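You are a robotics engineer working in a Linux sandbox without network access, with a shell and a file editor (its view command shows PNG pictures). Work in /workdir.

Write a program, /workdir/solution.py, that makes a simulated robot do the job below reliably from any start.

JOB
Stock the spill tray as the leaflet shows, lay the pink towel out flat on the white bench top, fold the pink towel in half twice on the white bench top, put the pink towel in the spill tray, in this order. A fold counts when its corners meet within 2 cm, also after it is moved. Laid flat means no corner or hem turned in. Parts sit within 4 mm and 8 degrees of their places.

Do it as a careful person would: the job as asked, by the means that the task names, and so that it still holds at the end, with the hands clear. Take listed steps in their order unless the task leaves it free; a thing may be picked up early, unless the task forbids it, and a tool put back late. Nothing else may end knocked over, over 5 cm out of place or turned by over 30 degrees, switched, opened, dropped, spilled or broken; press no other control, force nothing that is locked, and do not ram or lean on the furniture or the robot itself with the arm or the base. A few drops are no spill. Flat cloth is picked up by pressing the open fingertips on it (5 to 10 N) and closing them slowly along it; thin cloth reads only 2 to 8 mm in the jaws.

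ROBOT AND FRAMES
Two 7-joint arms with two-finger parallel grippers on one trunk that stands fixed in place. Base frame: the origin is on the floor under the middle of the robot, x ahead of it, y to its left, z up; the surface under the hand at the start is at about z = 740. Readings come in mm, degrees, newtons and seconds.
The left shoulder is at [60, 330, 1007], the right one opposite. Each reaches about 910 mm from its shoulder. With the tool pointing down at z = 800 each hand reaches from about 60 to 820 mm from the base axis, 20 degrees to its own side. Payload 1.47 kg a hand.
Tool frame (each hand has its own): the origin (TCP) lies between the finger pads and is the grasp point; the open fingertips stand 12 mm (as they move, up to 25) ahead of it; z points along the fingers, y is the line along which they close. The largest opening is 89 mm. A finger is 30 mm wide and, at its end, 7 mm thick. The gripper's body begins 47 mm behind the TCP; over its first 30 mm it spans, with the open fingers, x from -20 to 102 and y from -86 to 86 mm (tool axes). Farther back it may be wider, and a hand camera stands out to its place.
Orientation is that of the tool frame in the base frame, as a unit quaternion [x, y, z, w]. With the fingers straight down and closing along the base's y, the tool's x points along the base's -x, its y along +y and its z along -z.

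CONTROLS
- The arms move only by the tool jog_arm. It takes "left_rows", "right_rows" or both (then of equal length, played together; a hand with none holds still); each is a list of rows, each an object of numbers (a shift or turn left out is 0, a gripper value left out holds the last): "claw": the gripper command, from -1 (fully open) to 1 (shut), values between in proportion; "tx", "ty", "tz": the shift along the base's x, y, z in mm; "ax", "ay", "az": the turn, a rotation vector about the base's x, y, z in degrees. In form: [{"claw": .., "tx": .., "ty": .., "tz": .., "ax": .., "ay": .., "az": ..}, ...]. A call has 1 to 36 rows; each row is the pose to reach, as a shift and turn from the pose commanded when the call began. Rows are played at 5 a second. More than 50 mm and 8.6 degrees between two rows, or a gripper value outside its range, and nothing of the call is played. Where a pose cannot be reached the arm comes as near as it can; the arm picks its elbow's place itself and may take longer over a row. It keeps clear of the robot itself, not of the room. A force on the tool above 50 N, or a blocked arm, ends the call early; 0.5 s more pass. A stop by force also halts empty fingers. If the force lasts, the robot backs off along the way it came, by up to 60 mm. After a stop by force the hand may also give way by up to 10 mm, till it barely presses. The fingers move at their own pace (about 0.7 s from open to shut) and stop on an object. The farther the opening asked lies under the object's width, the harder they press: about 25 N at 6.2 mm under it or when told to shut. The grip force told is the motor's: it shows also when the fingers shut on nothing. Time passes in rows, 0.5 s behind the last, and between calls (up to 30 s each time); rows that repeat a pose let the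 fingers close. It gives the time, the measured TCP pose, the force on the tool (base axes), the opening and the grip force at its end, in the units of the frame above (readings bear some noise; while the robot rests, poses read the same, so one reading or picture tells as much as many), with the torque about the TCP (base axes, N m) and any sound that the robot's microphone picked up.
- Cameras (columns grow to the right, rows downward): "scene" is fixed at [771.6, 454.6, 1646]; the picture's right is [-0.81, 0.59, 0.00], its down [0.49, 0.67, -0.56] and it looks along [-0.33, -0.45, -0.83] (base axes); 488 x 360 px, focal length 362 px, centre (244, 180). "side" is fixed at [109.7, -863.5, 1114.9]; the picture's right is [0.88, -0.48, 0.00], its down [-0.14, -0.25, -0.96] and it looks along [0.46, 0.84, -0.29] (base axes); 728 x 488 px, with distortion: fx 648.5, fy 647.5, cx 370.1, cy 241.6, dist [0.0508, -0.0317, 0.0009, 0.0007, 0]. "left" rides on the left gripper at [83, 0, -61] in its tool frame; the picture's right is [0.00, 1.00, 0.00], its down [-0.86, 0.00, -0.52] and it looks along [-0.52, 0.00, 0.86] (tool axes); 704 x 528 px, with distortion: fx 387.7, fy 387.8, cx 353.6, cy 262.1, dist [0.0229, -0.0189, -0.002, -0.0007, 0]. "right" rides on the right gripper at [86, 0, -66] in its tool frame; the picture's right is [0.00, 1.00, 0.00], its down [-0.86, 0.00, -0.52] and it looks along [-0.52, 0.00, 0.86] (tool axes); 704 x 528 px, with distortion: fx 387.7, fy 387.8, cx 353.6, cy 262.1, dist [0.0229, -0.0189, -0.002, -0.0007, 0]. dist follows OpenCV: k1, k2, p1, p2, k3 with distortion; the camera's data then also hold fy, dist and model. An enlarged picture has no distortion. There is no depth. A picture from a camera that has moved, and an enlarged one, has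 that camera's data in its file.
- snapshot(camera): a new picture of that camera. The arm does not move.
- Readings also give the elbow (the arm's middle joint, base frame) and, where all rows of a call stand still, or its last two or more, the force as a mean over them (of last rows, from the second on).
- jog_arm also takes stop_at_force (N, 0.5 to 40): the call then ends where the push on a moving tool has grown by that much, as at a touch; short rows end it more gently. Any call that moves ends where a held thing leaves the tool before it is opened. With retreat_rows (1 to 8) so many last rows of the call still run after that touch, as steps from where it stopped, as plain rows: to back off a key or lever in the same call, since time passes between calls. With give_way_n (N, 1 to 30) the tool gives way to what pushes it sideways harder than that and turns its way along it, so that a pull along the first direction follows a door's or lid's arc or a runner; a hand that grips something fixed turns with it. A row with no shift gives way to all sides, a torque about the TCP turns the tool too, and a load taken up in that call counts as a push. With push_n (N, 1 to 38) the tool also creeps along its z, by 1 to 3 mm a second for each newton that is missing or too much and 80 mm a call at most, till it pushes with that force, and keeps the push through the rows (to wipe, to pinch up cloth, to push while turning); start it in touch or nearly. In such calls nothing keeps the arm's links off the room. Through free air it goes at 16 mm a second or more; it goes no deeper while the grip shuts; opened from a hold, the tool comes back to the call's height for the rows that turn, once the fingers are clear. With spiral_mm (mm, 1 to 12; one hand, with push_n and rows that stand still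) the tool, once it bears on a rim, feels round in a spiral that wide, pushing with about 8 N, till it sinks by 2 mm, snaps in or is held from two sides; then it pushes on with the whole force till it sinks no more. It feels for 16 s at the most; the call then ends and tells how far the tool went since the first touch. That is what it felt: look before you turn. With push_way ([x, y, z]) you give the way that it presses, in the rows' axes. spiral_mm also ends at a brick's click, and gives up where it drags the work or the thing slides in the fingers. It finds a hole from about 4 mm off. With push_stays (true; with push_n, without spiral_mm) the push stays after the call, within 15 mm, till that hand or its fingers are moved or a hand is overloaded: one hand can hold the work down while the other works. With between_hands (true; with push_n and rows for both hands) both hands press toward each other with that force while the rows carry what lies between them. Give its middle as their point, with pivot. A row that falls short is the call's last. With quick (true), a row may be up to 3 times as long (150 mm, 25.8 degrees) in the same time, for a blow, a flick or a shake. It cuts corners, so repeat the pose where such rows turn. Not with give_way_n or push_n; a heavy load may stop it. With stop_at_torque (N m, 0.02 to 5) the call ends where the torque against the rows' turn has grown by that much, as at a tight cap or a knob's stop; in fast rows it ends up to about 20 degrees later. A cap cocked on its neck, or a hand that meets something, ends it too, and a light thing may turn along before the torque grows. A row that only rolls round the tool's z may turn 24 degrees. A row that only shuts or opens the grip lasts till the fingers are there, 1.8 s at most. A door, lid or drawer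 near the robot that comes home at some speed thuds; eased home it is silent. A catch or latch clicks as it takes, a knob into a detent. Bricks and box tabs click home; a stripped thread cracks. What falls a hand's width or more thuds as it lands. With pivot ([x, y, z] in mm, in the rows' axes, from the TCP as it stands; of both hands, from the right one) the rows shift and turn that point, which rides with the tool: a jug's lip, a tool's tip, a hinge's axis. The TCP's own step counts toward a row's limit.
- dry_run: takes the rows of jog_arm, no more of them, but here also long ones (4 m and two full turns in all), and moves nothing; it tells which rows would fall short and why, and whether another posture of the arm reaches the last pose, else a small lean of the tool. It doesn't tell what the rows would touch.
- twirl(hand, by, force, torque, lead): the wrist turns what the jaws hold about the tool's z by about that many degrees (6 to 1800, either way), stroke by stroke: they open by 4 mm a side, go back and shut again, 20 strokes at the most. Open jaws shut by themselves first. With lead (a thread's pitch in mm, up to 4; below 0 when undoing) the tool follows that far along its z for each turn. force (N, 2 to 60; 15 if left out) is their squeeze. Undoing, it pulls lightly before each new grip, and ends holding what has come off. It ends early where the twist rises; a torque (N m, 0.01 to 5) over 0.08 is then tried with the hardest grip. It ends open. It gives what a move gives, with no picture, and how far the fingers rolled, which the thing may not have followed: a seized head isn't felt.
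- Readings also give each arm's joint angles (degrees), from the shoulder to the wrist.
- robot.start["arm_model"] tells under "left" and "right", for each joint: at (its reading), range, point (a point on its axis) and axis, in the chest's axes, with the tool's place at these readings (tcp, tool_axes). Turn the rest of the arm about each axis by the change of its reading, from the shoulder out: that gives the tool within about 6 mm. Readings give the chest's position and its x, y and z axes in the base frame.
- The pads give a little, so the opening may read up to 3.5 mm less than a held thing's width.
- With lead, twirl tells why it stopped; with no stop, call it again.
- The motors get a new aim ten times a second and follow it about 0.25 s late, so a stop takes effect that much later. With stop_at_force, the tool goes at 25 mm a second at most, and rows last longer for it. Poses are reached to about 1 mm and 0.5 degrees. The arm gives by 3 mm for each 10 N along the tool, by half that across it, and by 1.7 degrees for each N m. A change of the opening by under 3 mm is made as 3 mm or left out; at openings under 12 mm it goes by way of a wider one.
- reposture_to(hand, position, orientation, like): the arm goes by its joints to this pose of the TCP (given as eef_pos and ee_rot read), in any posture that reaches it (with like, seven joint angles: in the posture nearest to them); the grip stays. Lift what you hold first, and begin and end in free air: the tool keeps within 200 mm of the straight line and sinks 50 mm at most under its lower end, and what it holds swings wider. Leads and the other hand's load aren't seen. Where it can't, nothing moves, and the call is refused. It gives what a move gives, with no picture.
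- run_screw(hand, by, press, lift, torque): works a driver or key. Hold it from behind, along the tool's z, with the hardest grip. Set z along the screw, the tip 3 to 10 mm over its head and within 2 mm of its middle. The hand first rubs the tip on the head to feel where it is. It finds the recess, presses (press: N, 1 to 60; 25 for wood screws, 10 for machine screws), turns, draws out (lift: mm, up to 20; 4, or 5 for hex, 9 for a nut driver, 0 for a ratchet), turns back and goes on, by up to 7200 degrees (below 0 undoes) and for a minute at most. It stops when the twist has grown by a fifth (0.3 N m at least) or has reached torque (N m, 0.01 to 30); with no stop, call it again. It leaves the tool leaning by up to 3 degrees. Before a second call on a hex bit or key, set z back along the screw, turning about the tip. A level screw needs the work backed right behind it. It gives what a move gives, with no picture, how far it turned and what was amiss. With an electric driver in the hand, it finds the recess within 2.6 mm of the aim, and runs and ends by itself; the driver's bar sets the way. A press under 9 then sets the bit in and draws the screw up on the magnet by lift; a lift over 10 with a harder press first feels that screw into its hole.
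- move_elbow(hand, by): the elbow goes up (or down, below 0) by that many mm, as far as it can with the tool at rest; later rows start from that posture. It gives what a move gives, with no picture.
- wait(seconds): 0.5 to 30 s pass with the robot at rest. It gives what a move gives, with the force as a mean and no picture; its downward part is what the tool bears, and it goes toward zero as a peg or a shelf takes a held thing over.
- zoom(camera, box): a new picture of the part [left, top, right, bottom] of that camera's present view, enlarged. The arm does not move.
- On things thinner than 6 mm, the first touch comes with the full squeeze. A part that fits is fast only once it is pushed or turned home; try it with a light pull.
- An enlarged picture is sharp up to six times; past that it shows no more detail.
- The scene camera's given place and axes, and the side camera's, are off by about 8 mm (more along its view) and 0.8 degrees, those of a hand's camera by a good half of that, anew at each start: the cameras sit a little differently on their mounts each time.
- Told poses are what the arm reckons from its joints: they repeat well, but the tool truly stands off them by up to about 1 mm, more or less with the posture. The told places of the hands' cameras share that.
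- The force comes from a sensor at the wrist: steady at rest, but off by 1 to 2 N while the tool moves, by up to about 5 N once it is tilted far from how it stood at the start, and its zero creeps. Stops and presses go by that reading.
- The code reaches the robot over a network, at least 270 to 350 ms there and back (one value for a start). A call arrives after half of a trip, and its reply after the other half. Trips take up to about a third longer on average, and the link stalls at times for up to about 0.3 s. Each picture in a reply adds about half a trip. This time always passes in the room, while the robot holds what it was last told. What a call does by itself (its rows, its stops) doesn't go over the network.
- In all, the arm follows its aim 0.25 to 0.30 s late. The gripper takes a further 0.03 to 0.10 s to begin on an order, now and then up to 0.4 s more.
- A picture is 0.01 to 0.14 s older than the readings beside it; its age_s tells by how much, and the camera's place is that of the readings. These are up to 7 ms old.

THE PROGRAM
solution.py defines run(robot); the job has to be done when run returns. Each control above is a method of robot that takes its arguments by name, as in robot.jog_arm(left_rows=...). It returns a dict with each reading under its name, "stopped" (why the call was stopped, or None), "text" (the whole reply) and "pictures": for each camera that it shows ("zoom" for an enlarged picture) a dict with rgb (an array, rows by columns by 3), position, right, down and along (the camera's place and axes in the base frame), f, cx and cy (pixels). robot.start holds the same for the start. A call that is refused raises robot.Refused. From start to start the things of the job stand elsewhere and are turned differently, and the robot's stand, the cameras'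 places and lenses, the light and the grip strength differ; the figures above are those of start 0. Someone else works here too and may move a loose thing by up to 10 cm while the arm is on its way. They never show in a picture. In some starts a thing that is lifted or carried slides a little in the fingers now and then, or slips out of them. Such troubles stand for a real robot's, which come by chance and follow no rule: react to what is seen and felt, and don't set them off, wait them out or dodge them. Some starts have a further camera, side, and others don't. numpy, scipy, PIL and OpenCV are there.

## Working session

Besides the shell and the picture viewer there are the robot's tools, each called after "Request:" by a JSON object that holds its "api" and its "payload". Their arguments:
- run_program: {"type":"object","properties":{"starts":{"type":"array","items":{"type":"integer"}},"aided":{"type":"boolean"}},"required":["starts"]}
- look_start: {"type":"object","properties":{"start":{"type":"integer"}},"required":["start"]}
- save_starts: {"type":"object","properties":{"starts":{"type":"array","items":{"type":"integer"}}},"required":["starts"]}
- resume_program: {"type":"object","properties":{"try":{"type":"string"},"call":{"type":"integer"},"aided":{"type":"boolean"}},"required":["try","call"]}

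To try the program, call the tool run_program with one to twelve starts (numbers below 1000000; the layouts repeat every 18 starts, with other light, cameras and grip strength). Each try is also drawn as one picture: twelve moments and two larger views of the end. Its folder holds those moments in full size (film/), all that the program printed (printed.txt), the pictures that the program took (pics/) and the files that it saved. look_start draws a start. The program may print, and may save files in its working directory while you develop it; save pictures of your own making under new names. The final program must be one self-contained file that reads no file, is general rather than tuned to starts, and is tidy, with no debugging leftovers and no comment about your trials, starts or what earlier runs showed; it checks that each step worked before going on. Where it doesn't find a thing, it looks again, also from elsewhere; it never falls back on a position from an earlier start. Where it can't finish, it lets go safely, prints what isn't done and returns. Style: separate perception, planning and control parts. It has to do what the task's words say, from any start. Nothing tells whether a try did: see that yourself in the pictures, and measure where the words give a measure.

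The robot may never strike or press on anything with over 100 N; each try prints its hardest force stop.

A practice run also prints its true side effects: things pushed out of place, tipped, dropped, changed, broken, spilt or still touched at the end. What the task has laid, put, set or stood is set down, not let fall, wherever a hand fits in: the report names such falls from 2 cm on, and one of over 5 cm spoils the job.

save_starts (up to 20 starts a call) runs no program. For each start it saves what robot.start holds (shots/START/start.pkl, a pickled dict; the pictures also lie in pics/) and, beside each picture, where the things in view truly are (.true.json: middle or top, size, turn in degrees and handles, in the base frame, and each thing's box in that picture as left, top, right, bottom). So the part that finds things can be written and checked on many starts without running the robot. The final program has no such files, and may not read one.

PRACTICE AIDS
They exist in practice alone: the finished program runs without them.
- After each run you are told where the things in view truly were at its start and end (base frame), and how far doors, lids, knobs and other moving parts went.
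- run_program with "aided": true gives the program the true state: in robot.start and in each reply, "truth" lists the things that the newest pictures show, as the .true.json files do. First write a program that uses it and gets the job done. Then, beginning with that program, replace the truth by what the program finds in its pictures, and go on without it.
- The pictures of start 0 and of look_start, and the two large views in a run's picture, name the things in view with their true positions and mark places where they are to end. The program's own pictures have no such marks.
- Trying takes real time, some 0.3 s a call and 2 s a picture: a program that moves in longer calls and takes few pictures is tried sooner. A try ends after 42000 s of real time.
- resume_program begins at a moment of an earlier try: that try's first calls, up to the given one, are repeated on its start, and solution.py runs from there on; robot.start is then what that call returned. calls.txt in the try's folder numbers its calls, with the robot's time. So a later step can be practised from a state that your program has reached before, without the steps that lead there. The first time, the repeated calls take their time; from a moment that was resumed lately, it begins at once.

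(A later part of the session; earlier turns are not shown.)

View /workdir/view/a.png

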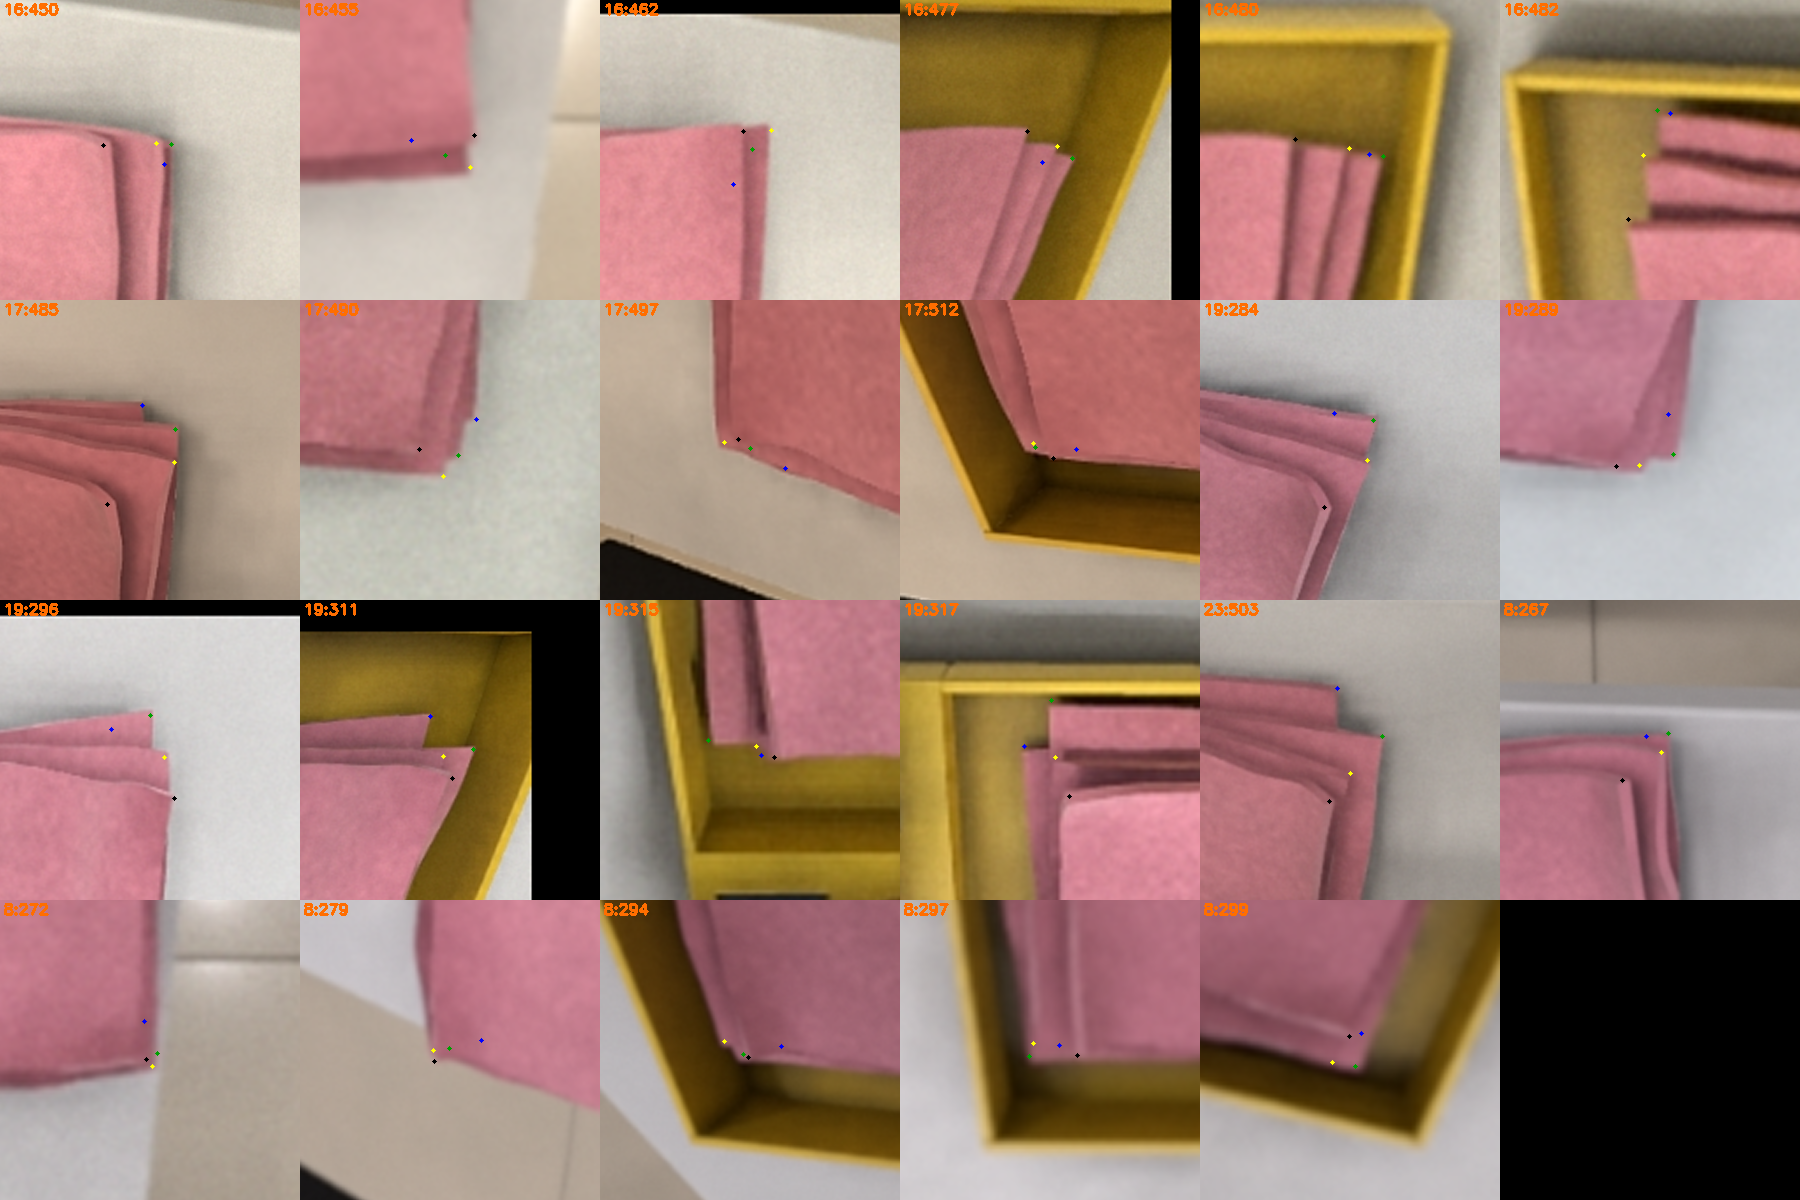

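```bash
cd /workdir && wc -l src/*.py && cat dev/build.sh && cat src/e_cloth.py src/z_run.py
```

```text
   234 src/a_geometry.py
   139 src/b_things.py
   225 src/c_percept.py
   210 src/d_percept2.py
   119 src/e_cloth.py
   295 src/h_plan.py
   403 src/i_cloth_plan.py
   147 src/m_control.py
   141 src/p_bench.py
   188 src/q_stock.py
   323 src/r_towel.py
    30 src/z_run.py
  2454 total
#!/bin/bash
# usage: build.sh [extra dev files]
cd /workdir; cat src/*.py "$@" > solution.py; python3 -m py_compile solution.py && wc -l solution.py


# ======================================================================================
# Perception: the towel
# ======================================================================================

OUTLINE_STEP = 2.0
# Size and allowed misfit of the towel when flat, folded once and folded twice.
TOWEL_SHAPES = (((TOWEL_LONG, TOWEL_SHORT), (11.0, 16.0, 15.0)),
                ((TOWEL_LONG + 3, TOWEL_SHORT / 2 + 3), (18.0, 14.0, 26.0)),
                ((TOWEL_LONG / 2 + 4, TOWEL_SHORT / 2 + 4), (34.0, 18.0, 26.0)))


@dataclass(frozen=True)
class Tip:
    """A spot where the towel's outline juts out; doubt grows as it looks less like one of its own corners."""
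    xy: np.ndarray
    inward: np.ndarray
    doubt: float


@dataclass(frozen=True)
class Cloth:
    """The towel's outline from above, evenly spaced and anticlockwise; seen is False where it may go on unseen."""
    outline: np.ndarray
    seen: np.ndarray

    @property
    def is_whole(self):
        return self.seen.mean() > 0.985

    @property
    def middle(self):
        return middle_of(self.outline)

    @property
    def cover(self):
        return area_of(self.outline) / (TOWEL_LONG * TOWEL_SHORT)

    def tips(self):
        def angles(length):
            before, after = (np.roll(self.outline, int(side * length / OUTLINE_STEP), 0) - self.outline
                             for side in (1, -1))
            ways = [np.degrees(np.arctan2(leg[:, 1], leg[:, 0])) for leg in (before, after)]
            return (ways[0] - ways[1]) % 360, ways[1]

        (near, _), (middle, onward), (far, _) = angles(10), angles(28), angles(70)
        peaks = (middle < 140) & (middle == ndimage.minimum_filter1d(middle, 25, mode="wrap")) & self.seen
        doubts = np.maximum(near - 100, 0) / 10 + np.abs(middle - 88) / 20 + np.abs(far - 88) / 30
        return [Tip(self.outline[k], heading(onward[k] + middle[k] / 2), float(doubts[k]))
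                for k in np.flatnonzero(peaks)]

    def corners(self):
        """Its four outermost points, anticlockwise, the first two being the ends of a long side."""
        box = cv2.boxPoints(cv2.minAreaRect(self.outline.astype(np.float32)))
        along = unit(max(box[1] - box[0], box[2] - box[1], key=norm))
        return self.outline[np.argmax(self.outline @ (rectangle((2, 2)) @ [along, across(along)]).T, 0)]

    def misfit(self, size):
        """By how much it differs from a rectangle of this size: in its sides, its straightness and its diagonals."""
        corners = self.corners()
        sides = np.linalg.norm(np.roll(corners, -1, 0) - corners, axis=1)
        return (np.abs(sides - np.tile(size, 2)).max(), np.abs(outside_by(corners, self.outline)).max(),
                abs(norm(corners[0] - corners[2]) - norm(corners[1] - corners[3])))

    def has_folds(self, count):
        """Whether it has the shape of the towel lying flat, or folded in half so many times."""
        size, slack = TOWEL_SHAPES[count]
        if count == 0 and (self.cover < 0.96 or sum(tip.doubt < 3.6 for tip in self.tips()) < 4):
            return False
        return bool(np.all(np.less(self.misfit(size), slack)))

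    def side_facing(self, way):
        """The corners, beginning with the ends of the side that faces that way."""
        turns = [np.roll(self.corners(), -k, 0) for k in range(4)]
        return max(turns, key=lambda corners: unit(corners[0] + corners[1] - corners[2] - corners[3]) @ way)

    def edge_near(self, xy, outward):
        """The point of the outline that lies on the line through xy in that direction."""
        offsets = self.outline - xy
        near = (np.abs(offsets @ across(outward)) < 12) & (np.abs(offsets @ outward) < 45)
        return xy + outward * (np.median(offsets[near] @ outward) if near.any() else 0.0)

    def midway(self, xy, way, half):
        """The point half way between the two edges that lie about so far from xy, that way and the other."""
        return (self.edge_near(xy + half * way, way) + self.edge_near(xy - half * way, -way)) / 2

    def shift_from(self, earlier, around, most=14):
        """How far the outline around a spot lies from an earlier one; None if it is not the same there."""
        points = self.outline[self.seen & (np.linalg.norm(self.outline - around, axis=1) < 110)]
        if len(points) < 25:
            return None
        shifts = LevelMap((-most - 2,) * 2, (most + 3,) * 2, 1.0).points.reshape(-1, 2)
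        misses = np.minimum(cKDTree(earlier.outline).query(points[None] - shifts[:, None])[0], 10).mean(1)
        best = np.argmin(misses + 0.02 * np.linalg.norm(shifts, axis=1))
        return shifts[best] if misses[best] < 5.5 and norm(shifts[best]) < most else None


def towel_mask(view):
    mask = cv2.morphologyEx(tint_mask(view, PINK).astype(np.uint8), cv2.MORPH_OPEN, np.ones((2, 2)))
    return cv2.morphologyEx(mask, cv2.MORPH_CLOSE, np.ones((3, 3)))


def spot_cloth(view, thickness=TOWEL_LAYER, level=BENCH_Z):
    """The towel in a picture, or None. Its outline is the foot of its near edges and the top of its far ones."""
    contours = cv2.findContours(towel_mask(view), cv2.RETR_EXTERNAL, cv2.CHAIN_APPROX_NONE)[0]
    if not contours:
        return None
    pixels = max(contours, key=cv2.contourArea)[:, 0].astype(float)
    feet, tops = (view.on_level(pixels, level + z)[:, :2] for z in (TOWEL_LAYER / 2, thickness - TOWEL_LAYER / 2))
    if not 50 ** 2 < area_of(feet) < 1000 ** 2:
        return None
    onward = ndimage.gaussian_filter1d(feet, 4, axis=0, order=1, mode="wrap")
    points = np.where(((across(onward.T).T * (feet - view.position[:2])).sum(1) < 0)[:, None], tops, feet)
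    points = ndimage.gaussian_filter1d(points, 1, axis=0, mode="wrap")
    lengths = np.cumsum(np.linalg.norm(points - np.roll(points, 1, 0), axis=1))
    x, y, seen = (np.interp(np.arange(0, lengths[-1], OUTLINE_STEP), lengths, values, period=lengths[-1])
                  for values in (*points.T, clear_pixels(view, pixels, 2)))
    return Cloth(np.stack([x, y], 1), seen > 0.99)


# ======================================================================================
# The job as a whole
# ======================================================================================

def clear_hands(worker):
    """Set down whatever the hands still hold, let go of it, and take them out of the way."""
    rig = worker.rig
    for hand in HANDS:
        if rig.is_gripping(hand):
            rig.move(hand, rig.pose(hand).at_z(LAY_Z), stop_at_force=3, speed=25)
        rig.grip({hand: min(rig.opening(hand) + 30, FULL_OPENING)})
    for hand in HANDS:
        worker.park(hand)


def run(robot):
    worker = Worker(robot)
    stocker, folder = Stocker(worker), Folder(worker)
    try:
        worker.survey()
        for item in KIT:
            stocker.stock(item)
        folder.finish()
        print("Done: the tray is stocked, and the folded towel lies in it.")
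    except (Trouble, robot.Refused) as trouble:
        undone = [f"put the {item.name} in its pocket" for item in KIT if item not in worker.world.stocked]
        print(f"Stopped: {trouble}. Not done: {'; '.join(undone + folder.steps_left())}.")
    clear_hands(worker)
```

```bash
cd /workdir && cat src/i_cloth_plan.py
```

```text
# ======================================================================================
# Planning: room for handling the towel
# ======================================================================================

HANG_Z = 1160.0
LAY_Z = 772.0
ARMS_APART = 160.0


@dataclass(frozen=True)
class Pinch:
    """How cloth is taken: from which opening, with what push, on how many layers, and the least it then reads."""
    opening: float
    push: float
    layers: int
    least: float

    @property
    def z(self):
        return BENCH_Z + fingertip_lead(0) + 0.55 * self.layers * TOWEL_LAYER


def pinch_poses(hand, xy, way, pinch):
    """The poses at xy that close across this way, the one that winds the wrist less first."""
    middle = middle_yaw(hand, xy)
    yaws = sorted((wound(hand, xy, bearing(way) + turn) for turn in (0, 180)), key=lambda yaw: abs(yaw - middle))
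    return [pose for pose in (Pose(at_height(xy, pinch.z), yaw) for yaw in yaws) if can_take(hand, pose)]


def leaning_out(hand, pose):
    """The pose, its fingers leant away from the shoulder if the arm needs that to reach it."""
    outward = unit((pose.pos - SHOULDER[hand])[:2])
    leant = (replace(pose, lean=pose.lean + angle * outward) for angle in np.arange(0.0, 31.0, 3.0))
    return next((option for option in leant if in_reach(hand, option.shifted(10 * outward))), pose)


class Room:
    """The space that the towel and the hands have on the bench."""

    def __init__(self, world):
        self.world = world
        self.obstacles = Obstacles(world.solids(towel=False))

    def is_bare(self, xy):
        """Whether this is a spot of the bench top itself."""
        return xy[0] > self.world.front_x + 8 and self.world.levels_at(xy) != [] and outside_by(
            rectangle(TRAY_SIZE), self.world.tray.to_local(xy))[0] > 0

    def fits(self, paths, opening, gap=8.0):
        """Whether the hands can go these ways in step, clear of the things on the bench and of each other."""
        if not all(can_take(hand, pose) for hand, path in paths.items() for pose in path):
            return False
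        points = hand_points(opening)
        for poses in zip(*paths.values()):
            bodies = [pose.to_base(points) for pose in poses]
            arms = [np.linspace(SHOULDER[hand][:2], pose.pos[:2], 20) for hand, pose in zip(paths, poses)]
            if self.obstacles.gap(bodies) < gap or len(poses) == 2 and (
                    least_distance(*arms) < ARMS_APART or least_distance(*bodies) < 25):
                return False
        return True

    def fits_pinch(self, poses, pinch):
        return (self.fits({hand: [pose] for hand, pose in poses.items()}, pinch.opening)
                and self.fits({hand: [pose.shifted(LOOK_BACK * UP)] for hand, pose in poses.items()}, FULL_OPENING))

    @property
    def hanging_spot(self):
        """Where the right hand holds the towel up: well over the bench, and left of the tray."""
        return np.array([min(self.world.front_x + 190, 470.0),
                         max(tray_solid(self.world.tray)[:, 1].max() + 60, -30.0)])

    @property
    def folding_spot(self):
        """Where the middle of the first fold is laid."""
        right_end = max([0.0, tray_solid(self.world.tray)[:, 1].max() + 110]
                        + [solid[:, 1].max() + 185 for solid in self.world.stocked_solids()])
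        return np.array([max(self.world.front_x + 190, 435.0), right_end + TOWEL_LONG / 2])


def least_distance(first, second):
    return cKDTree(first).query(second)[0].min()


# ======================================================================================
# Planning: spreading the towel
# ======================================================================================

TIP_PINCH = Pinch(44.0, 7.0, 1, 2.2)
TOP_PINCH = Pinch(36.0, 6.5, 1, 2.2)
TIP_INSET = 18.0
TAUT_SHORTFALL = 48.0
FARTHEST_X = 675.0


@dataclass(frozen=True)
class Line:
    """Two hands side by side: their middle, the bearing from the right one to the left one, and their distance."""
    middle: np.ndarray
    way: float
    span: float

    def spot(self, hand):
        return self.middle + at_height(SIDE[hand] * self.span / 2 * heading(self.way), 0.0)

    def toward(self, other, share):
        return Line(*(a + share * (b - a) for a, b in
                      ((self.middle, other.middle), (self.way, other.way), (self.span, other.span))))


@dataclass(frozen=True)
class Hold:
    """The towel held by two tips. side is 1 where its body lies to the left of the line, else -1; the yaws,
    counted from the line's bearing, point each hand along its corner's diagonal."""
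    pinches: dict
    line: Line
    side: float
    yaws: dict

    def paths(self, lines):
        return {hand: [leaning_out(hand, Pose(line.spot(hand), line.way + self.yaws[hand])) for line in lines]
                for hand in HANDS}

    def outward(self, hand):
        """The way that a hand's corner points when the towel is laid down."""
        return unit([self.side, SIDE[hand]])

    def lifting(self, room):
        """The lines from the pinches up to where the towel hangs free."""
        span = min(self.line.span, 330.0) - 14
        low = Line(self.line.middle + 70 * UP, self.line.way, span)
        high = replace(low, middle=low.middle + 170 * UP)
        return [low] + [high.toward(hanging(room, span), share) for share in np.linspace(0, 1, 7)]


def hanging(room, span):
    return Line(at_height(room.hanging_spot + [0, span / 2], HANG_Z), 90.0, span)


def body_side(cloth, left, right):
    """1 if the towel lies to the left of the line from the right spot to the left one, else -1."""
    return 1.0 if (cloth.middle - right) @ across(left - right) > 0 else -1.0


def holds_on(room, cloth, tips):
    """The ways in which the hands can take these tips, one each, and hang the towel up."""
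    spots = {hand: tip.xy + TIP_INSET * tip.inward for hand, tip in tips.items()}
    between = spots["left"] - spots["right"]
    line = Line(at_height((spots["left"] + spots["right"]) / 2, TIP_PINCH.z), 90 + wrap(bearing(between) - 90),
                norm(between))
    side = body_side(cloth, spots["left"], spots["right"])
    diagonals = {"right": 45 * side, "left": 180 - 45 * side}
    for poses in itertools.product(*(pinch_poses(hand, spots[hand], tips[hand].inward, TIP_PINCH) for hand in HANDS)):
        pinches = dict(zip(HANDS, poses))
        hold = Hold(pinches, line, side, {
            hand: pose.yaw - line.way + wrap(line.way + diagonals[hand] - bearing(tips[hand].inward))
            for hand, pose in pinches.items()})
        lines = hold.lifting(room) + [hanging(room, 420.0)]
        if (room.fits_pinch(pinches, TIP_PINCH) and room.fits(hold.paths(lines), 10.0)
                and all(laying(room, hold, span) for span in (230.0, 340.0, 450.0))):
            yield hold


def ranked_tips(cloth, notes):
    """The towel's tips, likeliest corner first. Each note is a spot and the doubt that it adds to a tip there."""
    tips = [replace(tip, doubt=max(tip.doubt + sum(more for spot, more in notes if norm(tip.xy - spot) < 50), 0.3))
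            for tip in cloth.tips()]
    return sorted(tips, key=lambda tip: tip.doubt)


def side_ends(cloth, notes, length):
    """Pairs of tips that seem to be the ends of one side, best first, and for choice of a side so long.
    How far apart they are tells the more, the more open the towel lies."""
    other_length = TOWEL_LONG + TOWEL_SHORT - length
    second_best = np.interp(cloth.cover, [0.7, 0.9], [1.5, 6.0]) if length == TOWEL_LONG else 4.0
    pairs = []
    for first, second in itertools.combinations(ranked_tips(cloth, notes), 2):
        distance = norm(first.xy - second.xy) + 6
        misfit = min(abs(distance - length) / 14, abs(distance - other_length) / 14 + second_best, second_best + 1.5)
        doubt = first.doubt + second.doubt + misfit * np.interp(cloth.cover, [0.35, 0.5], [0.0, 1.0])
        if distance < TOWEL_LONG + 25 and doubt < np.interp(cloth.cover, [0.6, 0.8], [4.8, 8.5]):
            pairs.append((doubt, (first, second)))
    return [tips for _, tips in sorted(pairs, key=lambda pair: pair[0])]


def diagonal_ends(cloth):
    """Pairs of tips that lie about as far apart as opposite corners, the farthest first."""
    pairs = [(norm(first.xy - second.xy), (first, second)) for first, second in itertools.combinations(cloth.tips(), 2)]
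    return [tips for distance, tips in sorted(pairs, key=lambda pair: -pair[0]) if distance > TOWEL_LONG + 30]


def choose_hold(room, cloth, pairs):
    """A two-handed hold on the first of these pairs of tips that allows one, or None."""
    for pair in pairs:
        if all(room.is_bare(tip.xy + TIP_INSET * tip.inward) for tip in pair):
            tips = sorted(pair, key=lambda tip: -tip.xy[1])
            for order in (tips, tips[::-1]):
                for hold in holds_on(room, cloth, dict(zip(HANDS, order))):
                    return hold
    return None


def laying(room, hold, span):
    """The lines that take the hanging towel to the bench, and those that draw it out there; or None.

    Drawn away from the robot, it is first let down before the bench's edge, which wipes its lower corners out.
    """
    length = TOWEL_SHORT if span > (TOWEL_LONG + TOWEL_SHORT) / 2 - TAUT_SHORTFALL else TOWEL_LONG
    front, y = room.world.front_x, hanging(room, span).middle[1]
    for shorter, aside in itertools.product((0, 30, 60, 90, 130), (0, 40, 80)):
        if hold.side > 0:
            end = min(front + length + 28, FARTHEST_X) - shorter
            there = [(front - 40, length + 50), (front - 40, length - 75)]
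            drawing = [(front + 50, length - 75), (0.45 * front + 0.55 * end, 0.46 * length), (end - 80, 45)]
        else:
            end = max(front + 70, 325.0)
            start = min(end + length + 40, FARTHEST_X) - shorter
            there = [(start, length + 30), (start, length + 5)]
            drawing = [(start - 45, length - 25), ((start + end) / 2, 0.53 * length), (end + 80, 55)]
        drawing += [(end - 25 * hold.side, 12), (end, 0), (end - 6 * hold.side, 0)]
        there, drawing = ([Line(np.array([x, y + aside, min(LAY_Z + z, HANG_Z)]), 90.0, span) for x, z in steps]
                          for steps in (there, drawing))
        if room.fits(hold.paths(there + drawing), TIP_PINCH.opening):
            return there, drawing
    return None


def choose_spot(room, cloth, notes, pinch, inset):
    """A hand and its pose for taking the towel at one spot, so far inside a tip or else anywhere; or None."""
    spots = [(tip.xy + inset * tip.inward, tip.inward) for tip in ranked_tips(cloth, notes)]
    spots += [(cloth.middle + share * (xy - cloth.middle), unit(cloth.middle - xy))
              for share in (0.7, 0.4, 0.1) for xy in cloth.outline[::25]]
    for (xy, way), hand in itertools.product(spots, HANDS):
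        on_rack = TRAY_TOP - BENCH_Z if room.world.levels_at(xy)[-1:] == [TRAY_TOP] else 0.0
        for pose in pinch_poses(hand, xy, way, pinch):
            if xy[0] > room.world.front_x + 12 and room.fits_pinch({hand: pose.shifted(on_rack * UP)}, pinch):
                return hand, pose.shifted(on_rack * UP)
    return None


def trailing(room, hand, pose):
    """One hand's way to lift the towel clear by one spot, and to draw it out to the left on the bench."""
    start = room.hanging_spot
    poses = [pose.shifted(100 * UP), pose.at_z(HANG_Z), replace(pose, pos=at_height(start, HANG_Z + 70))]
    poses += [replace(pose, pos=at_height(start + [0, y], z)) for y, z in ((5, HANG_Z + 30), (195, 985), (390, 790), (405, LAY_Z))]
    return [drawn_in(hand, leaning_out(hand, replace(p, lean=np.zeros(2)))) for p in poses]


# ======================================================================================
# Planning: folding the towel and putting it in the tray
# ======================================================================================

@dataclass(frozen=True)
class Spine:
    """A spot of a fold or an edge, on the surface; the way that it faces; and the yaw and the sideways lean of a
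    hand that holds it there.

    A step gives the place of the lower fingertip, ahead of that spot and above the surface, then the fingers' lean
    toward the towel, and their opening.
    """
    pos: np.ndarray
    way: np.ndarray
    yaw: float
    splay: np.ndarray = field(default_factory=lambda: np.zeros(2))

    def pose(self, ahead, up, lean, opening):
        axes = turn3(at_height(lean * across(self.way), 0.0)) @ Pose(self.pos, self.yaw, self.splay).axes
        fingertip = self.pos + at_height(ahead * self.way, up)
        to_middle = opening / 2 * axes[:, 1] * np.sign(axes[:2, 1] @ -self.way)
        return Pose.from_axes(fingertip + to_middle - fingertip_lead(opening) * axes[:, 2], axes, self.yaw)

    def poses(self, steps):
        return [self.pose(*step) for step in steps]

    def shifted(self, shift):
        return replace(self, pos=self.pos + at_height(shift, 0.0))


def stepping(spines, steps):
    return {hand: spine.poses(steps) for hand, spine in spines.items()}


SHUT = 10.0


def letting_go(steps):
    """The steps that follow these: the upper finger stays as a backstop, so the cloth can only fall outward."""
    ahead, up, lean, _ = steps[-1]
    return tuple((ahead + wider, up + higher, lean, SHUT + wider)
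                 for wider, higher in ((8, 0), (16, 0), (24, 1), (31, 4), (36, 12)))


# For the first fold the towel is pinched up along its middle, so that both halves hang down alike, and drawn out.
MIDDLE_PINCH = Pinch(52.0, 7.0, 1, 2.2)
MIDDLE_SPACING = 270.0
DRAW_OUT = ((-213, 140, 0, SHUT), (-144, 117, 0, SHUT), (-92, 96, 8, SHUT), (-56, 68, 10, SHUT), (-34, 37, 10, SHUT),
            (-24, 20, 12, SHUT), (-20, 12, 12, SHUT))
# The half that will lie on top comes out longer, so the pinches are set toward it. They also close askew, which
# shifts that half to the left: it lies inside the second fold, which pushes it out the other way.
ALLOWANCE, ASKEW = 6.0, 20.0


def lengthwise(cloth):
    """The direction of the towel's long sides that points to the left."""
    corners = cloth.corners()
    along = unit(corners[1] + corners[2] - corners[0] - corners[3])
    return along * np.sign(along[1])


def first_fold(room, cloth):
    """For each hand, its way from the pinch till the fold is laid down, and its spot of that fold; or None."""
    along = lengthwise(cloth)
    way, middle = -across(along), cloth.corners().mean(0)
    spots = {hand: cloth.midway(middle + SIDE[hand] * MIDDLE_SPACING / 2 * along, way, TOWEL_SHORT / 2)
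             - ALLOWANCE * way for hand in HANDS}
    for poses in itertools.product(*(pinch_poses(hand, spots[hand], turn2(ASKEW) @ along, MIDDLE_PINCH)
                                     for hand in HANDS)):
        pinches = dict(zip(HANDS, poses))
        spines = {hand: Spine(at_height(room.folding_spot + spots[hand] - middle, BENCH_Z), way, pose.yaw - ASKEW)
                  for hand, pose in pinches.items()}
        paths = {hand: [pose] + [leaning_out(hand, onward) for onward in
                                 [pose.shifted(50 * UP), pose.shifted(163 * UP)] + spines[hand].poses(DRAW_OUT)]
                 for hand, pose in pinches.items()}
        if room.fits_pinch(pinches, MIDDLE_PINCH) and room.fits(paths, MIDDLE_PINCH.opening):
            return paths, spines
    return None


# For the second fold both hands take the strip's right end, leaning apart so that the wrists have room. Lifting it
# draws the other end nearer, to where they both reach it.
END_SPACING, END_SPLAY = 100.0, 10.0
END_PINCH = Pinch(56.0, 8.0, 2, 3.5)
END_TAKE = (10, 5, 12, END_PINCH.opening)
TAKE_UP = ((-12, 40, 12, SHUT), (10, 110, 10, SHUT), (45, 150, 10, SHUT), (-60, 168, 0, SHUT))
DRAWN_NEARER = 148.0
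# The cloth gathered in the jaws unfolds by so much as it is let go.
GATHERED = 25.0
TURN_OVER = ((-110, 135, 4, SHUT), (-70, 100, 10, SHUT), (-42, 55, 10, SHUT), (-27, 27, 12, SHUT), (-20, 14, 12, SHUT))


def second_fold(room, cloth):
    """Each hand's spot at the strip's right end and at its left one, or None."""
    way = lengthwise(cloth)
    loose = sorted(cloth.side_facing(across(way))[:2], key=lambda corner: corner @ way)
    way = unit(loose[1] - loose[0])
    starts, goals = {}, {}
    for hand in HANDS:
        outward = -SIDE[hand] * across(way)
        lane = -across(way) * TOWEL_SHORT / 4 + END_SPACING / 2 * outward
        start, goal = (cloth.edge_near(corner + lane, side * way) for corner, side in zip(loose, (-1, 1)))
        yaw = wound(hand, start, bearing(-outward))
        starts[hand] = Spine(at_height(start, BENCH_Z), -way, yaw, -END_SPLAY * outward)
        goals[hand] = Spine(at_height(goal - GATHERED * way, BENCH_Z + 2 * TOWEL_LAYER), way, yaw, -END_SPLAY * outward)
        path = starts[hand].poses((END_TAKE,) + TAKE_UP) + goals[hand].shifted(-DRAWN_NEARER * way).poses(
            TURN_OVER + letting_go(TURN_OVER))
        if not room.fits({hand: path}, END_PINCH.opening):
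            return None
    return starts, goals


# The right hand takes the folded towel by its fold, as with a spatula.
SCOOP = ((15, 60, 38, 62), (15, 5.3, 38, 62), (-14, 5.3, 38, 62))
CLAMP = tuple((-14, 5.8, 38, opening) for opening in np.arange(58.0, SHUT - 1, -4))
LIFT = ((-14, 30, 30, SHUT), (-20, 95, 10, SHUT), (-40, 175, 0, SHUT), (-40, 215, 0, SHUT))
# Its hanging end is let down behind the tray and drawn in over the rim, which sweeps all its layers one way.
LAY = ((-255, 225, 0, SHUT), (-255, 182, 0, SHUT), (-205, 165, 0, SHUT), (-165, 132, 4, SHUT), (-120, 98, 8, SHUT),
       (-70, 60, 10, SHUT), (-38, 32, 10, SHUT), (-24, 22, 10, SHUT))
STEADYING_OPENING = 50.0
FOLD_IN_WELL = 88.0
CARRY_Z = 1075.0


def steadying(spine):
    """The left hand's pose on top of the folded towel, which keeps its layers from being drawn into the right one."""
    xy = spine.pos[:2] - 105 * spine.way
    return Pose(at_height(xy, BENCH_Z + 4 * TOWEL_LAYER + fingertip_lead(STEADYING_OPENING)),
                wound("left", xy, bearing(spine.way)))


def swinging(start, goal):
    """The right hand's way across, high enough for the hanging towel to clear what stands in the tray."""
    return [drawn_in("right", replace(start.toward(goal, share).at_z(CARRY_Z), lean=np.zeros(2)))
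            for share in np.linspace(0, 1, 9)]


def into_tray(room, cloth, facing):
    """Where the folded towel's fold lies and where it is to lie in the well, or None."""
    tray = room.world.tray
    corners = cloth.side_facing(facing)
    way = unit(corners[0] + corners[1] - corners[2] - corners[3])
    edge = at_height(cloth.edge_near((corners[0] + corners[1]) / 2, way), BENCH_Z)
    options = []
    for turn, end, aside in itertools.product((90, -90), (0, 180), (0, -10)):
        start = Spine(edge, way, wound("right", edge, bearing(way) + turn))
        onward = heading(tray.yaw + end)
        xy = tray.to_base(np.add(WELL_CENTRE, [0, aside])) + FOLD_IN_WELL * onward
        goal = Spine(at_height(xy, TRAY_FLOOR), onward, wound("right", xy, bearing(onward) + turn))
        if all(room.fits({"right": [spine.pose(*step)]}, step[3], gap=1.0)
               for spine, steps in ((start, SCOOP), (goal, LAY[3:] + letting_go(LAY))) for step in steps):
            strain = sum(norm(leaning_out("right", pose).lean - pose.lean) for pose in start.poses(LIFT) + goal.poses(LAY))
            options.append((abs(goal.yaw - start.yaw) + 3 * strain - 5 * aside, start, goal))
    return min(options, key=lambda option: option[0])[1:] if options else None
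```

```bash
cd /workdir && cat src/r_towel.py
```

```text
# ======================================================================================
# The job: the towel
# ======================================================================================

EMPTY_READING = 2.0
FOUR_LAYERS_READING = 7.5
THICKEST_READING = 24.0
TAUT_FORCE = 0.7
DIAGONAL_SPAN = 385.0
SURE = -10.0
MOST_GOES = 30


class Mishap(Exception):
    """The towel was not as expected, or was missed or lost."""


class TowelHands:
    """Looking at the towel, and taking, moving and letting go of it."""

    def __init__(self, worker):
        self.worker, self.rig, self.world = worker, worker.rig, worker.world
        self.pinched_at = {}

    def observe(self, folds=0):
        """The whole towel, seen from above."""
        for attempt in range(8):
            if self.world.towel is None:
                self.search()
            box = cv2.boxPoints(cv2.minAreaRect(self.world.towel.astype(np.float32)))
            level = (self.world.levels_at(box.mean(0)) + [BENCH_Z])[0]
            middle = at_height(box.mean(0), level)
            hand = "left" if middle[1] > -110 else "right"
            easy = middle_yaw(hand, middle)
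            yaw = easy + wrap(bearing(min(box[1] - box[0], box[2] - box[1], key=norm)) - easy, 180)
            pose = viewing(hand, middle, 430 + 25 * (attempt // 2), yaw + 30 * (attempt // 3), slant=24)
            cloth = spot_cloth(self.worker.look_from_above(hand, pose), 2 ** folds * TOWEL_LAYER, level)
            self.world.towel = cloth and hull_of(cloth.outline)
            if cloth and cloth.is_whole and (norm(cloth.middle - middle[:2]) < 70 or attempt > 1):
                return cloth
        raise Trouble("the towel could not be seen as a whole")

    def search(self):
        for hand in HANDS:
            cloths = [cloth for cloth in map(spot_cloth, self.worker.sweep(hand)) if cloth and cloth.cover > 0.12]
            if cloths:
                self.world.towel = hull_of(max(cloths, key=lambda cloth: cloth.cover).outline)
                return
        raise Trouble("the towel was not found")

    def holding(self):
        return [hand for hand in HANDS if EMPTY_READING < self.rig.opening(hand) < THICKEST_READING]

    def approach(self, poses):
        """Bring these hands over their poses, open; the other one stays out of the way."""
        for hand in HANDS:
            if hand not in poses:
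                self.worker.park(hand)
        for hand, pose in poses.items():
            self.worker.swing_over(hand, pose.shifted(-6 * (len(poses) - 1) * pose.lean), elbow_out=True)
        if self.rig.follow({hand: [pose.shifted(LOOK_BACK * UP)] for hand, pose in poses.items()},
                           openings=dict.fromkeys(poses, FULL_OPENING)):
            raise Mishap

    def check_place(self, cloth, poses, layers):
        """How far from where it was seen each hand finds the towel, from just over its pose."""
        self.approach(poses)
        shifts = {}
        for hand, pose in poses.items():
            near = spot_cloth(self.rig.look(hand), layers * TOWEL_LAYER)
            shifts[hand] = near and near.shift_from(cloth, pose.pos[:2])
            if shifts[hand] is None:
                raise Mishap
        return shifts

    def take(self, cloth, poses, pinch):
        """Pinch the towel, if it still lies as it was seen. Returns how far from there each hand found it."""
        shifts = self.check_place(cloth, poses, pinch.layers)
        self.pinch({hand: pose.shifted(shifts[hand]) for hand, pose in poses.items()}, pinch)
        return shifts

    def pinch(self, poses, pinch):
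        """Press the open fingertips on the cloth and close them slowly along it."""
        openings = [pinch.opening] * 10 + list(np.arange(pinch.opening - 4, 11.9, -4)) + [0.0] * 4
        self.rig.follow({hand: [pose.shifted((20 + 2 * pinch.layers) * UP)] for hand, pose in poses.items()},
                        speed=150, openings=dict.fromkeys(poses, pinch.opening))
        self.rig.press(poses, openings, pinch.push)
        self.rig.grip(dict.fromkeys(poses, 0.0))
        self.pinched_at = poses
        if not all(pinch.least < self.rig.opening(hand) < THICKEST_READING for hand in poses):
            self.release(poses, pinch.opening)
            raise Mishap

    def scoop(self, cloth, spine):
        """Slide a finger of the right hand under the folded towel's fold, and shut on all its layers."""
        spine = spine.shifted(self.check_place(cloth, {"right": spine.pose(*SCOOP[0])}, 4)["right"])
        self.pinched_at = {}
        self.rig.move("right", spine.pose(*SCOOP[0]), opening=SCOOP[0][3])
        self.worker.swing_over("left", steadying(spine), elbow_out=True)
        self.rig.move("left", steadying(spine).shifted(100 * UP), steadying(spine).shifted(10 * UP),
                      opening=STEADYING_OPENING, speed=150)
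        self.rig.hold_down("left", 8.0)
        self.rig.move("right", *spine.poses(SCOOP[1:]), speed=40)
        self.rig.play({"right": spine.poses(CLAMP + CLAMP[-1:])}, [step[3] for step in CLAMP[:-1]] + [0.0, 0.0], repeat=2)
        self.worker.park("left")
        if not FOUR_LAYERS_READING < self.rig.opening("right") < THICKEST_READING:
            self.rig.move("right", *spine.poses(SCOOP[::-1]), opening=SCOOP[0][3], speed=40)
            self.leave(["right"])
            raise Mishap
        return spine

    def follow_end(self, cloth, spine):
        """How far the end of the strip that has this spot has been drawn along since it was seen."""
        end = cloth.edge_near(spine.pos[:2], spine.way)
        for hand in ("right", "left"):
            now = spot_cloth(self.rig.look(hand), 2.5 * TOWEL_LAYER)
            if now:
                rough = now.edge_near(end - DRAWN_NEARER * spine.way, spine.way) - end
                fine = now.shift_from(replace(cloth, outline=cloth.outline + rough), end + rough + 35 * spine.way, 30)
                if fine is not None:
                    return rough + fine
        raise Mishap

    def let_go(self, spines, steps):
        """Open the fingers that have laid the towel down by these steps."""
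        steps = letting_go(steps)
        self.rig.play(stepping(spines, steps), [step[3] for step in steps], repeat=2)
        self.leave(spines)

    def carry(self, paths, speed=120.0):
        if self.rig.follow(paths, speed) or not set(paths) <= set(self.holding()):
            raise Mishap

    def release(self, hands, opening):
        """Open the fingers slowly, and lift them off the towel."""
        self.rig.open_slowly(hands, opening)
        self.leave(hands)

    def smooth_down(self, hands, drifts=None):
        """Let go with the fingertips lightly on the cloth, so that they smooth out the pleat of the pinch."""
        self.rig.press(hands, [0.0] * 3 + list(np.linspace(14.0, 62.0, 10)), 2.5, drifts)
        self.leave(hands)

    def leave(self, hands):
        poses = {hand: self.rig.pose(hand) for hand in hands}
        self.rig.follow({hand: [drawn_in(hand, pose.shifted(shift)) for shift in (40 * UP, at_height(-2 * pose.lean, 110))]
                         for hand, pose in poses.items()}, speed=100)

    def stretch(self, room, hold, span):
        """Draw the hands apart till the hanging towel is taut between them. Returns their distance."""
        def pull():
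            return (self.rig.force("right")[1] - self.rig.force("left")[1]) / 2

        slack = pull()
        while pull() - slack < TAUT_FORCE and span < 440:
            span += 9.0
            self.carry(hold.paths([hanging(room, span)] * 3))
        return span - max(pull() - slack - 1.0, 0.0) / 0.35

    def put_back(self, hands):
        """Take what these hands still hold back to where they pinched it."""
        self.rig.follow({hand: [self.pinched_at[hand].shifted(z * UP) for z in (40, 4)] for hand in hands}, 120)
        self.smooth_down(hands)

    def trail(self, room, hand):
        """Hang the towel from one hand and draw it out on the bench; the other hand lets go."""
        self.rig.grip({OTHER[hand]: FULL_OPENING})
        self.worker.park(OTHER[hand])
        path = trailing(room, hand, self.rig.pose(hand))
        self.world.towel = hull_of([pose.pos[:2] + aside for pose in path[-4:] for aside in ([-60, 0], [60, 0])])
        for pose in path:
            if self.rig.opening(hand) > EMPTY_READING:
                self.rig.move(hand, pose, speed=130)
        self.release([hand], TIP_PINCH.opening)


class Folder:
    """Takes the towel through its steps, going back to spreading it whenever its shape is not as it should be."""

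    def __init__(self, worker):
        self.worker, self.rig, self.world = worker, worker.rig, worker.world
        self.hands = TowelHands(worker)
        self.folds = None
        self.fold_faces = None
        self.notes = []
        self.poor_passes = 0
        self.laid_by = None

    def finish(self):
        for _ in range(MOST_GOES):
            cloth = self.hands.observe(self.folds or 0)
            if self.folds is None or not cloth.has_folds(self.folds):
                self.folds = 0 if cloth.has_folds(0) else None
            if self.folds == 2:
                self.world.tray = self.worker.find_tray()
                if outside_by(self.world.well, cloth.outline).max() < 6:
                    return
            room = Room(self.world)
            try:
                step = {0: self.fold_once, 1: self.fold_again, 2: self.put_in_tray}.get(self.folds)
                if step is None or not step(room, cloth):
                    self.spread(room, cloth)
            except Mishap:
                self.recover(room)
        raise Trouble("the towel would not lie as it should")

    def steps_left(self):
        steps = ["lay the towel out flat", "fold it in half", "fold it in half again", "put it in the tray"]
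        return steps[0 if self.folds is None else self.folds + 1:]

    def recover(self, room):
        """Let go of the towel: where it was taken, if it has not come far from there, or else drawn out."""
        holding = self.hands.holding()
        for hand in set(HANDS) - set(holding):
            self.rig.grip({hand: FULL_OPENING})
            self.worker.park(hand)
        if holding and all(hand in self.hands.pinched_at and self.rig.pose(hand).pos[2] < 920 for hand in holding):
            self.hands.put_back(holding)
        elif holding:
            self.trail(room, holding[0])

    def spread(self, room, cloth):
        """Make one move toward a flat towel. Trailed by a corner, it shows the opposite one; hung by those two,
        it lies as two triangles whose short sides are uncovered; and hung by a long side, it can be laid flat."""
        laid_by, self.laid_by = self.laid_by, None
        pairs = side_ends(cloth, self.notes, TOWEL_SHORT if laid_by == "diagonal" else TOWEL_LONG)
        if laid_by == "one spot":
            pairs += diagonal_ends(cloth)
            self.notes = [(min(cloth.outline, key=lambda xy: xy[1]), SURE)]
        hold = choose_hold(room, cloth, pairs) if self.poor_passes < 4 else None
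        if hold is None:
            self.shake_out(room, cloth)
        else:
            self.poor_passes += 1.0 if cloth.cover < 0.85 else 0.5
            self.draw_out(room, cloth, hold)

    def draw_out(self, room, cloth, hold):
        """Hang the towel taut between two tips and draw it out on the bench."""
        self.notes = self.notes + [(pose.pos[:2], 1.0) for pose in hold.pinches.values()]
        self.hands.take(cloth, hold.pinches, TIP_PINCH)
        lines = hold.lifting(room)
        self.hands.carry(hold.paths(lines), 150)
        self.hands.pinched_at = {}
        span = self.hands.stretch(room, hold, lines[-1].span)
        diagonal = span > DIAGONAL_SPAN
        if diagonal:
            hold = replace(hold, side=-1.0)
        plan = laying(room, hold, span)
        if plan is None:
            raise Mishap
        there, drawing = plan
        self.hands.carry(hold.paths(there), 100)
        self.world.towel = hull_of([line.spot(hand)[:2] for line in (drawing[0], drawing[-1]) for hand in HANDS])
        self.hands.carry(hold.paths(drawing))
        self.notes = [(self.rig.pose(hand).pos[:2], SURE if diagonal else 1.2) for hand in HANDS]
        self.laid_by = "diagonal" if diagonal else "side"
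        self.rig.follow({hand: [self.rig.pose(hand).at_z(LAY_Z - 3)] for hand in HANDS}, speed=60)
        self.hands.smooth_down(HANDS, {hand: 0.4 * hold.outward(hand) for hand in HANDS})

    def shake_out(self, room, cloth):
        """Hang the towel from one spot of its top layer and trail it along the bench."""
        pinch, inset = (TOP_PINCH, 50.0) if cloth.cover < 0.27 else (TIP_PINCH, TIP_INSET)
        choice = choose_spot(room, cloth, self.notes, pinch, inset)
        if choice is None:
            raise Trouble("no hand can get at the towel")
        hand, pose = choice
        self.notes = self.notes + [(pose.pos[:2], 3.0)]
        self.hands.approach({hand: pose})
        self.hands.pinch({hand: pose}, pinch)
        self.trail(room, hand)

    def trail(self, room, hand):
        self.hands.trail(room, hand)
        self.laid_by, self.notes, self.poor_passes = "one spot", [], 0

    def fold_once(self, room, cloth):
        """Halve the flat towel into a strip. False if it does not lie where that can be done."""
        plan = first_fold(room, cloth)
        if plan is None:
            return False
        paths, spines = plan
        self.hands.take(cloth, {hand: path[0] for hand, path in paths.items()}, MIDDLE_PINCH)
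        self.hands.carry({hand: path[1:4] for hand, path in paths.items()}, 100)
        self.hands.carry({hand: path[4:] for hand, path in paths.items()}, 70)
        self.hands.let_go(spines, DRAW_OUT)
        self.note_fold(spines, 1)
        return True

    def fold_again(self, room, cloth):
        """Take one end of the strip onto the other. False if it does not lie where that can be done."""
        plan = second_fold(room, cloth)
        if plan is None:
            return False
        starts, goals = plan
        self.hands.take(cloth, {hand: spine.pose(*END_TAKE) for hand, spine in starts.items()}, END_PINCH)
        self.hands.carry(stepping(starts, TAKE_UP), 70)
        shift = self.hands.follow_end(cloth, goals["right"])
        goals = {hand: spine.shifted(shift) for hand, spine in goals.items()}
        self.hands.carry(stepping(goals, TURN_OVER), 70)
        self.hands.let_go(goals, TURN_OVER)
        self.note_fold(goals, 2)
        self.fold_faces = -self.fold_faces
        return True

    def note_fold(self, spines, folds):
        self.folds, self.fold_faces, self.notes = folds, spines["left"].way, []
        self.world.towel = hull_of(np.vstack([rectangle((90, 90), spine.pos[:2] - 80 * spine.way) for spine in spines.values()]))

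    def put_in_tray(self, room, cloth):
        """Lift the folded towel by its fold and lay it in the tray's well. False if it does not lie for that."""
        plan = into_tray(room, cloth, self.fold_faces)
        if plan is None:
            return False
        start, goal = self.hands.scoop(cloth, plan[0]), plan[1]
        up, down = ([leaning_out("right", pose) for pose in poses] for poses in (start.poses(LIFT), goal.poses(LAY)))
        self.hands.carry({"right": up + swinging(up[-1], down[0]) + down[:2]}, 100)
        self.world.towel = self.world.well
        self.hands.carry({"right": down[2:]}, 70)
        self.hands.let_go({"right": goal}, LAY)
        self.fold_faces = goal.way
        return True
```

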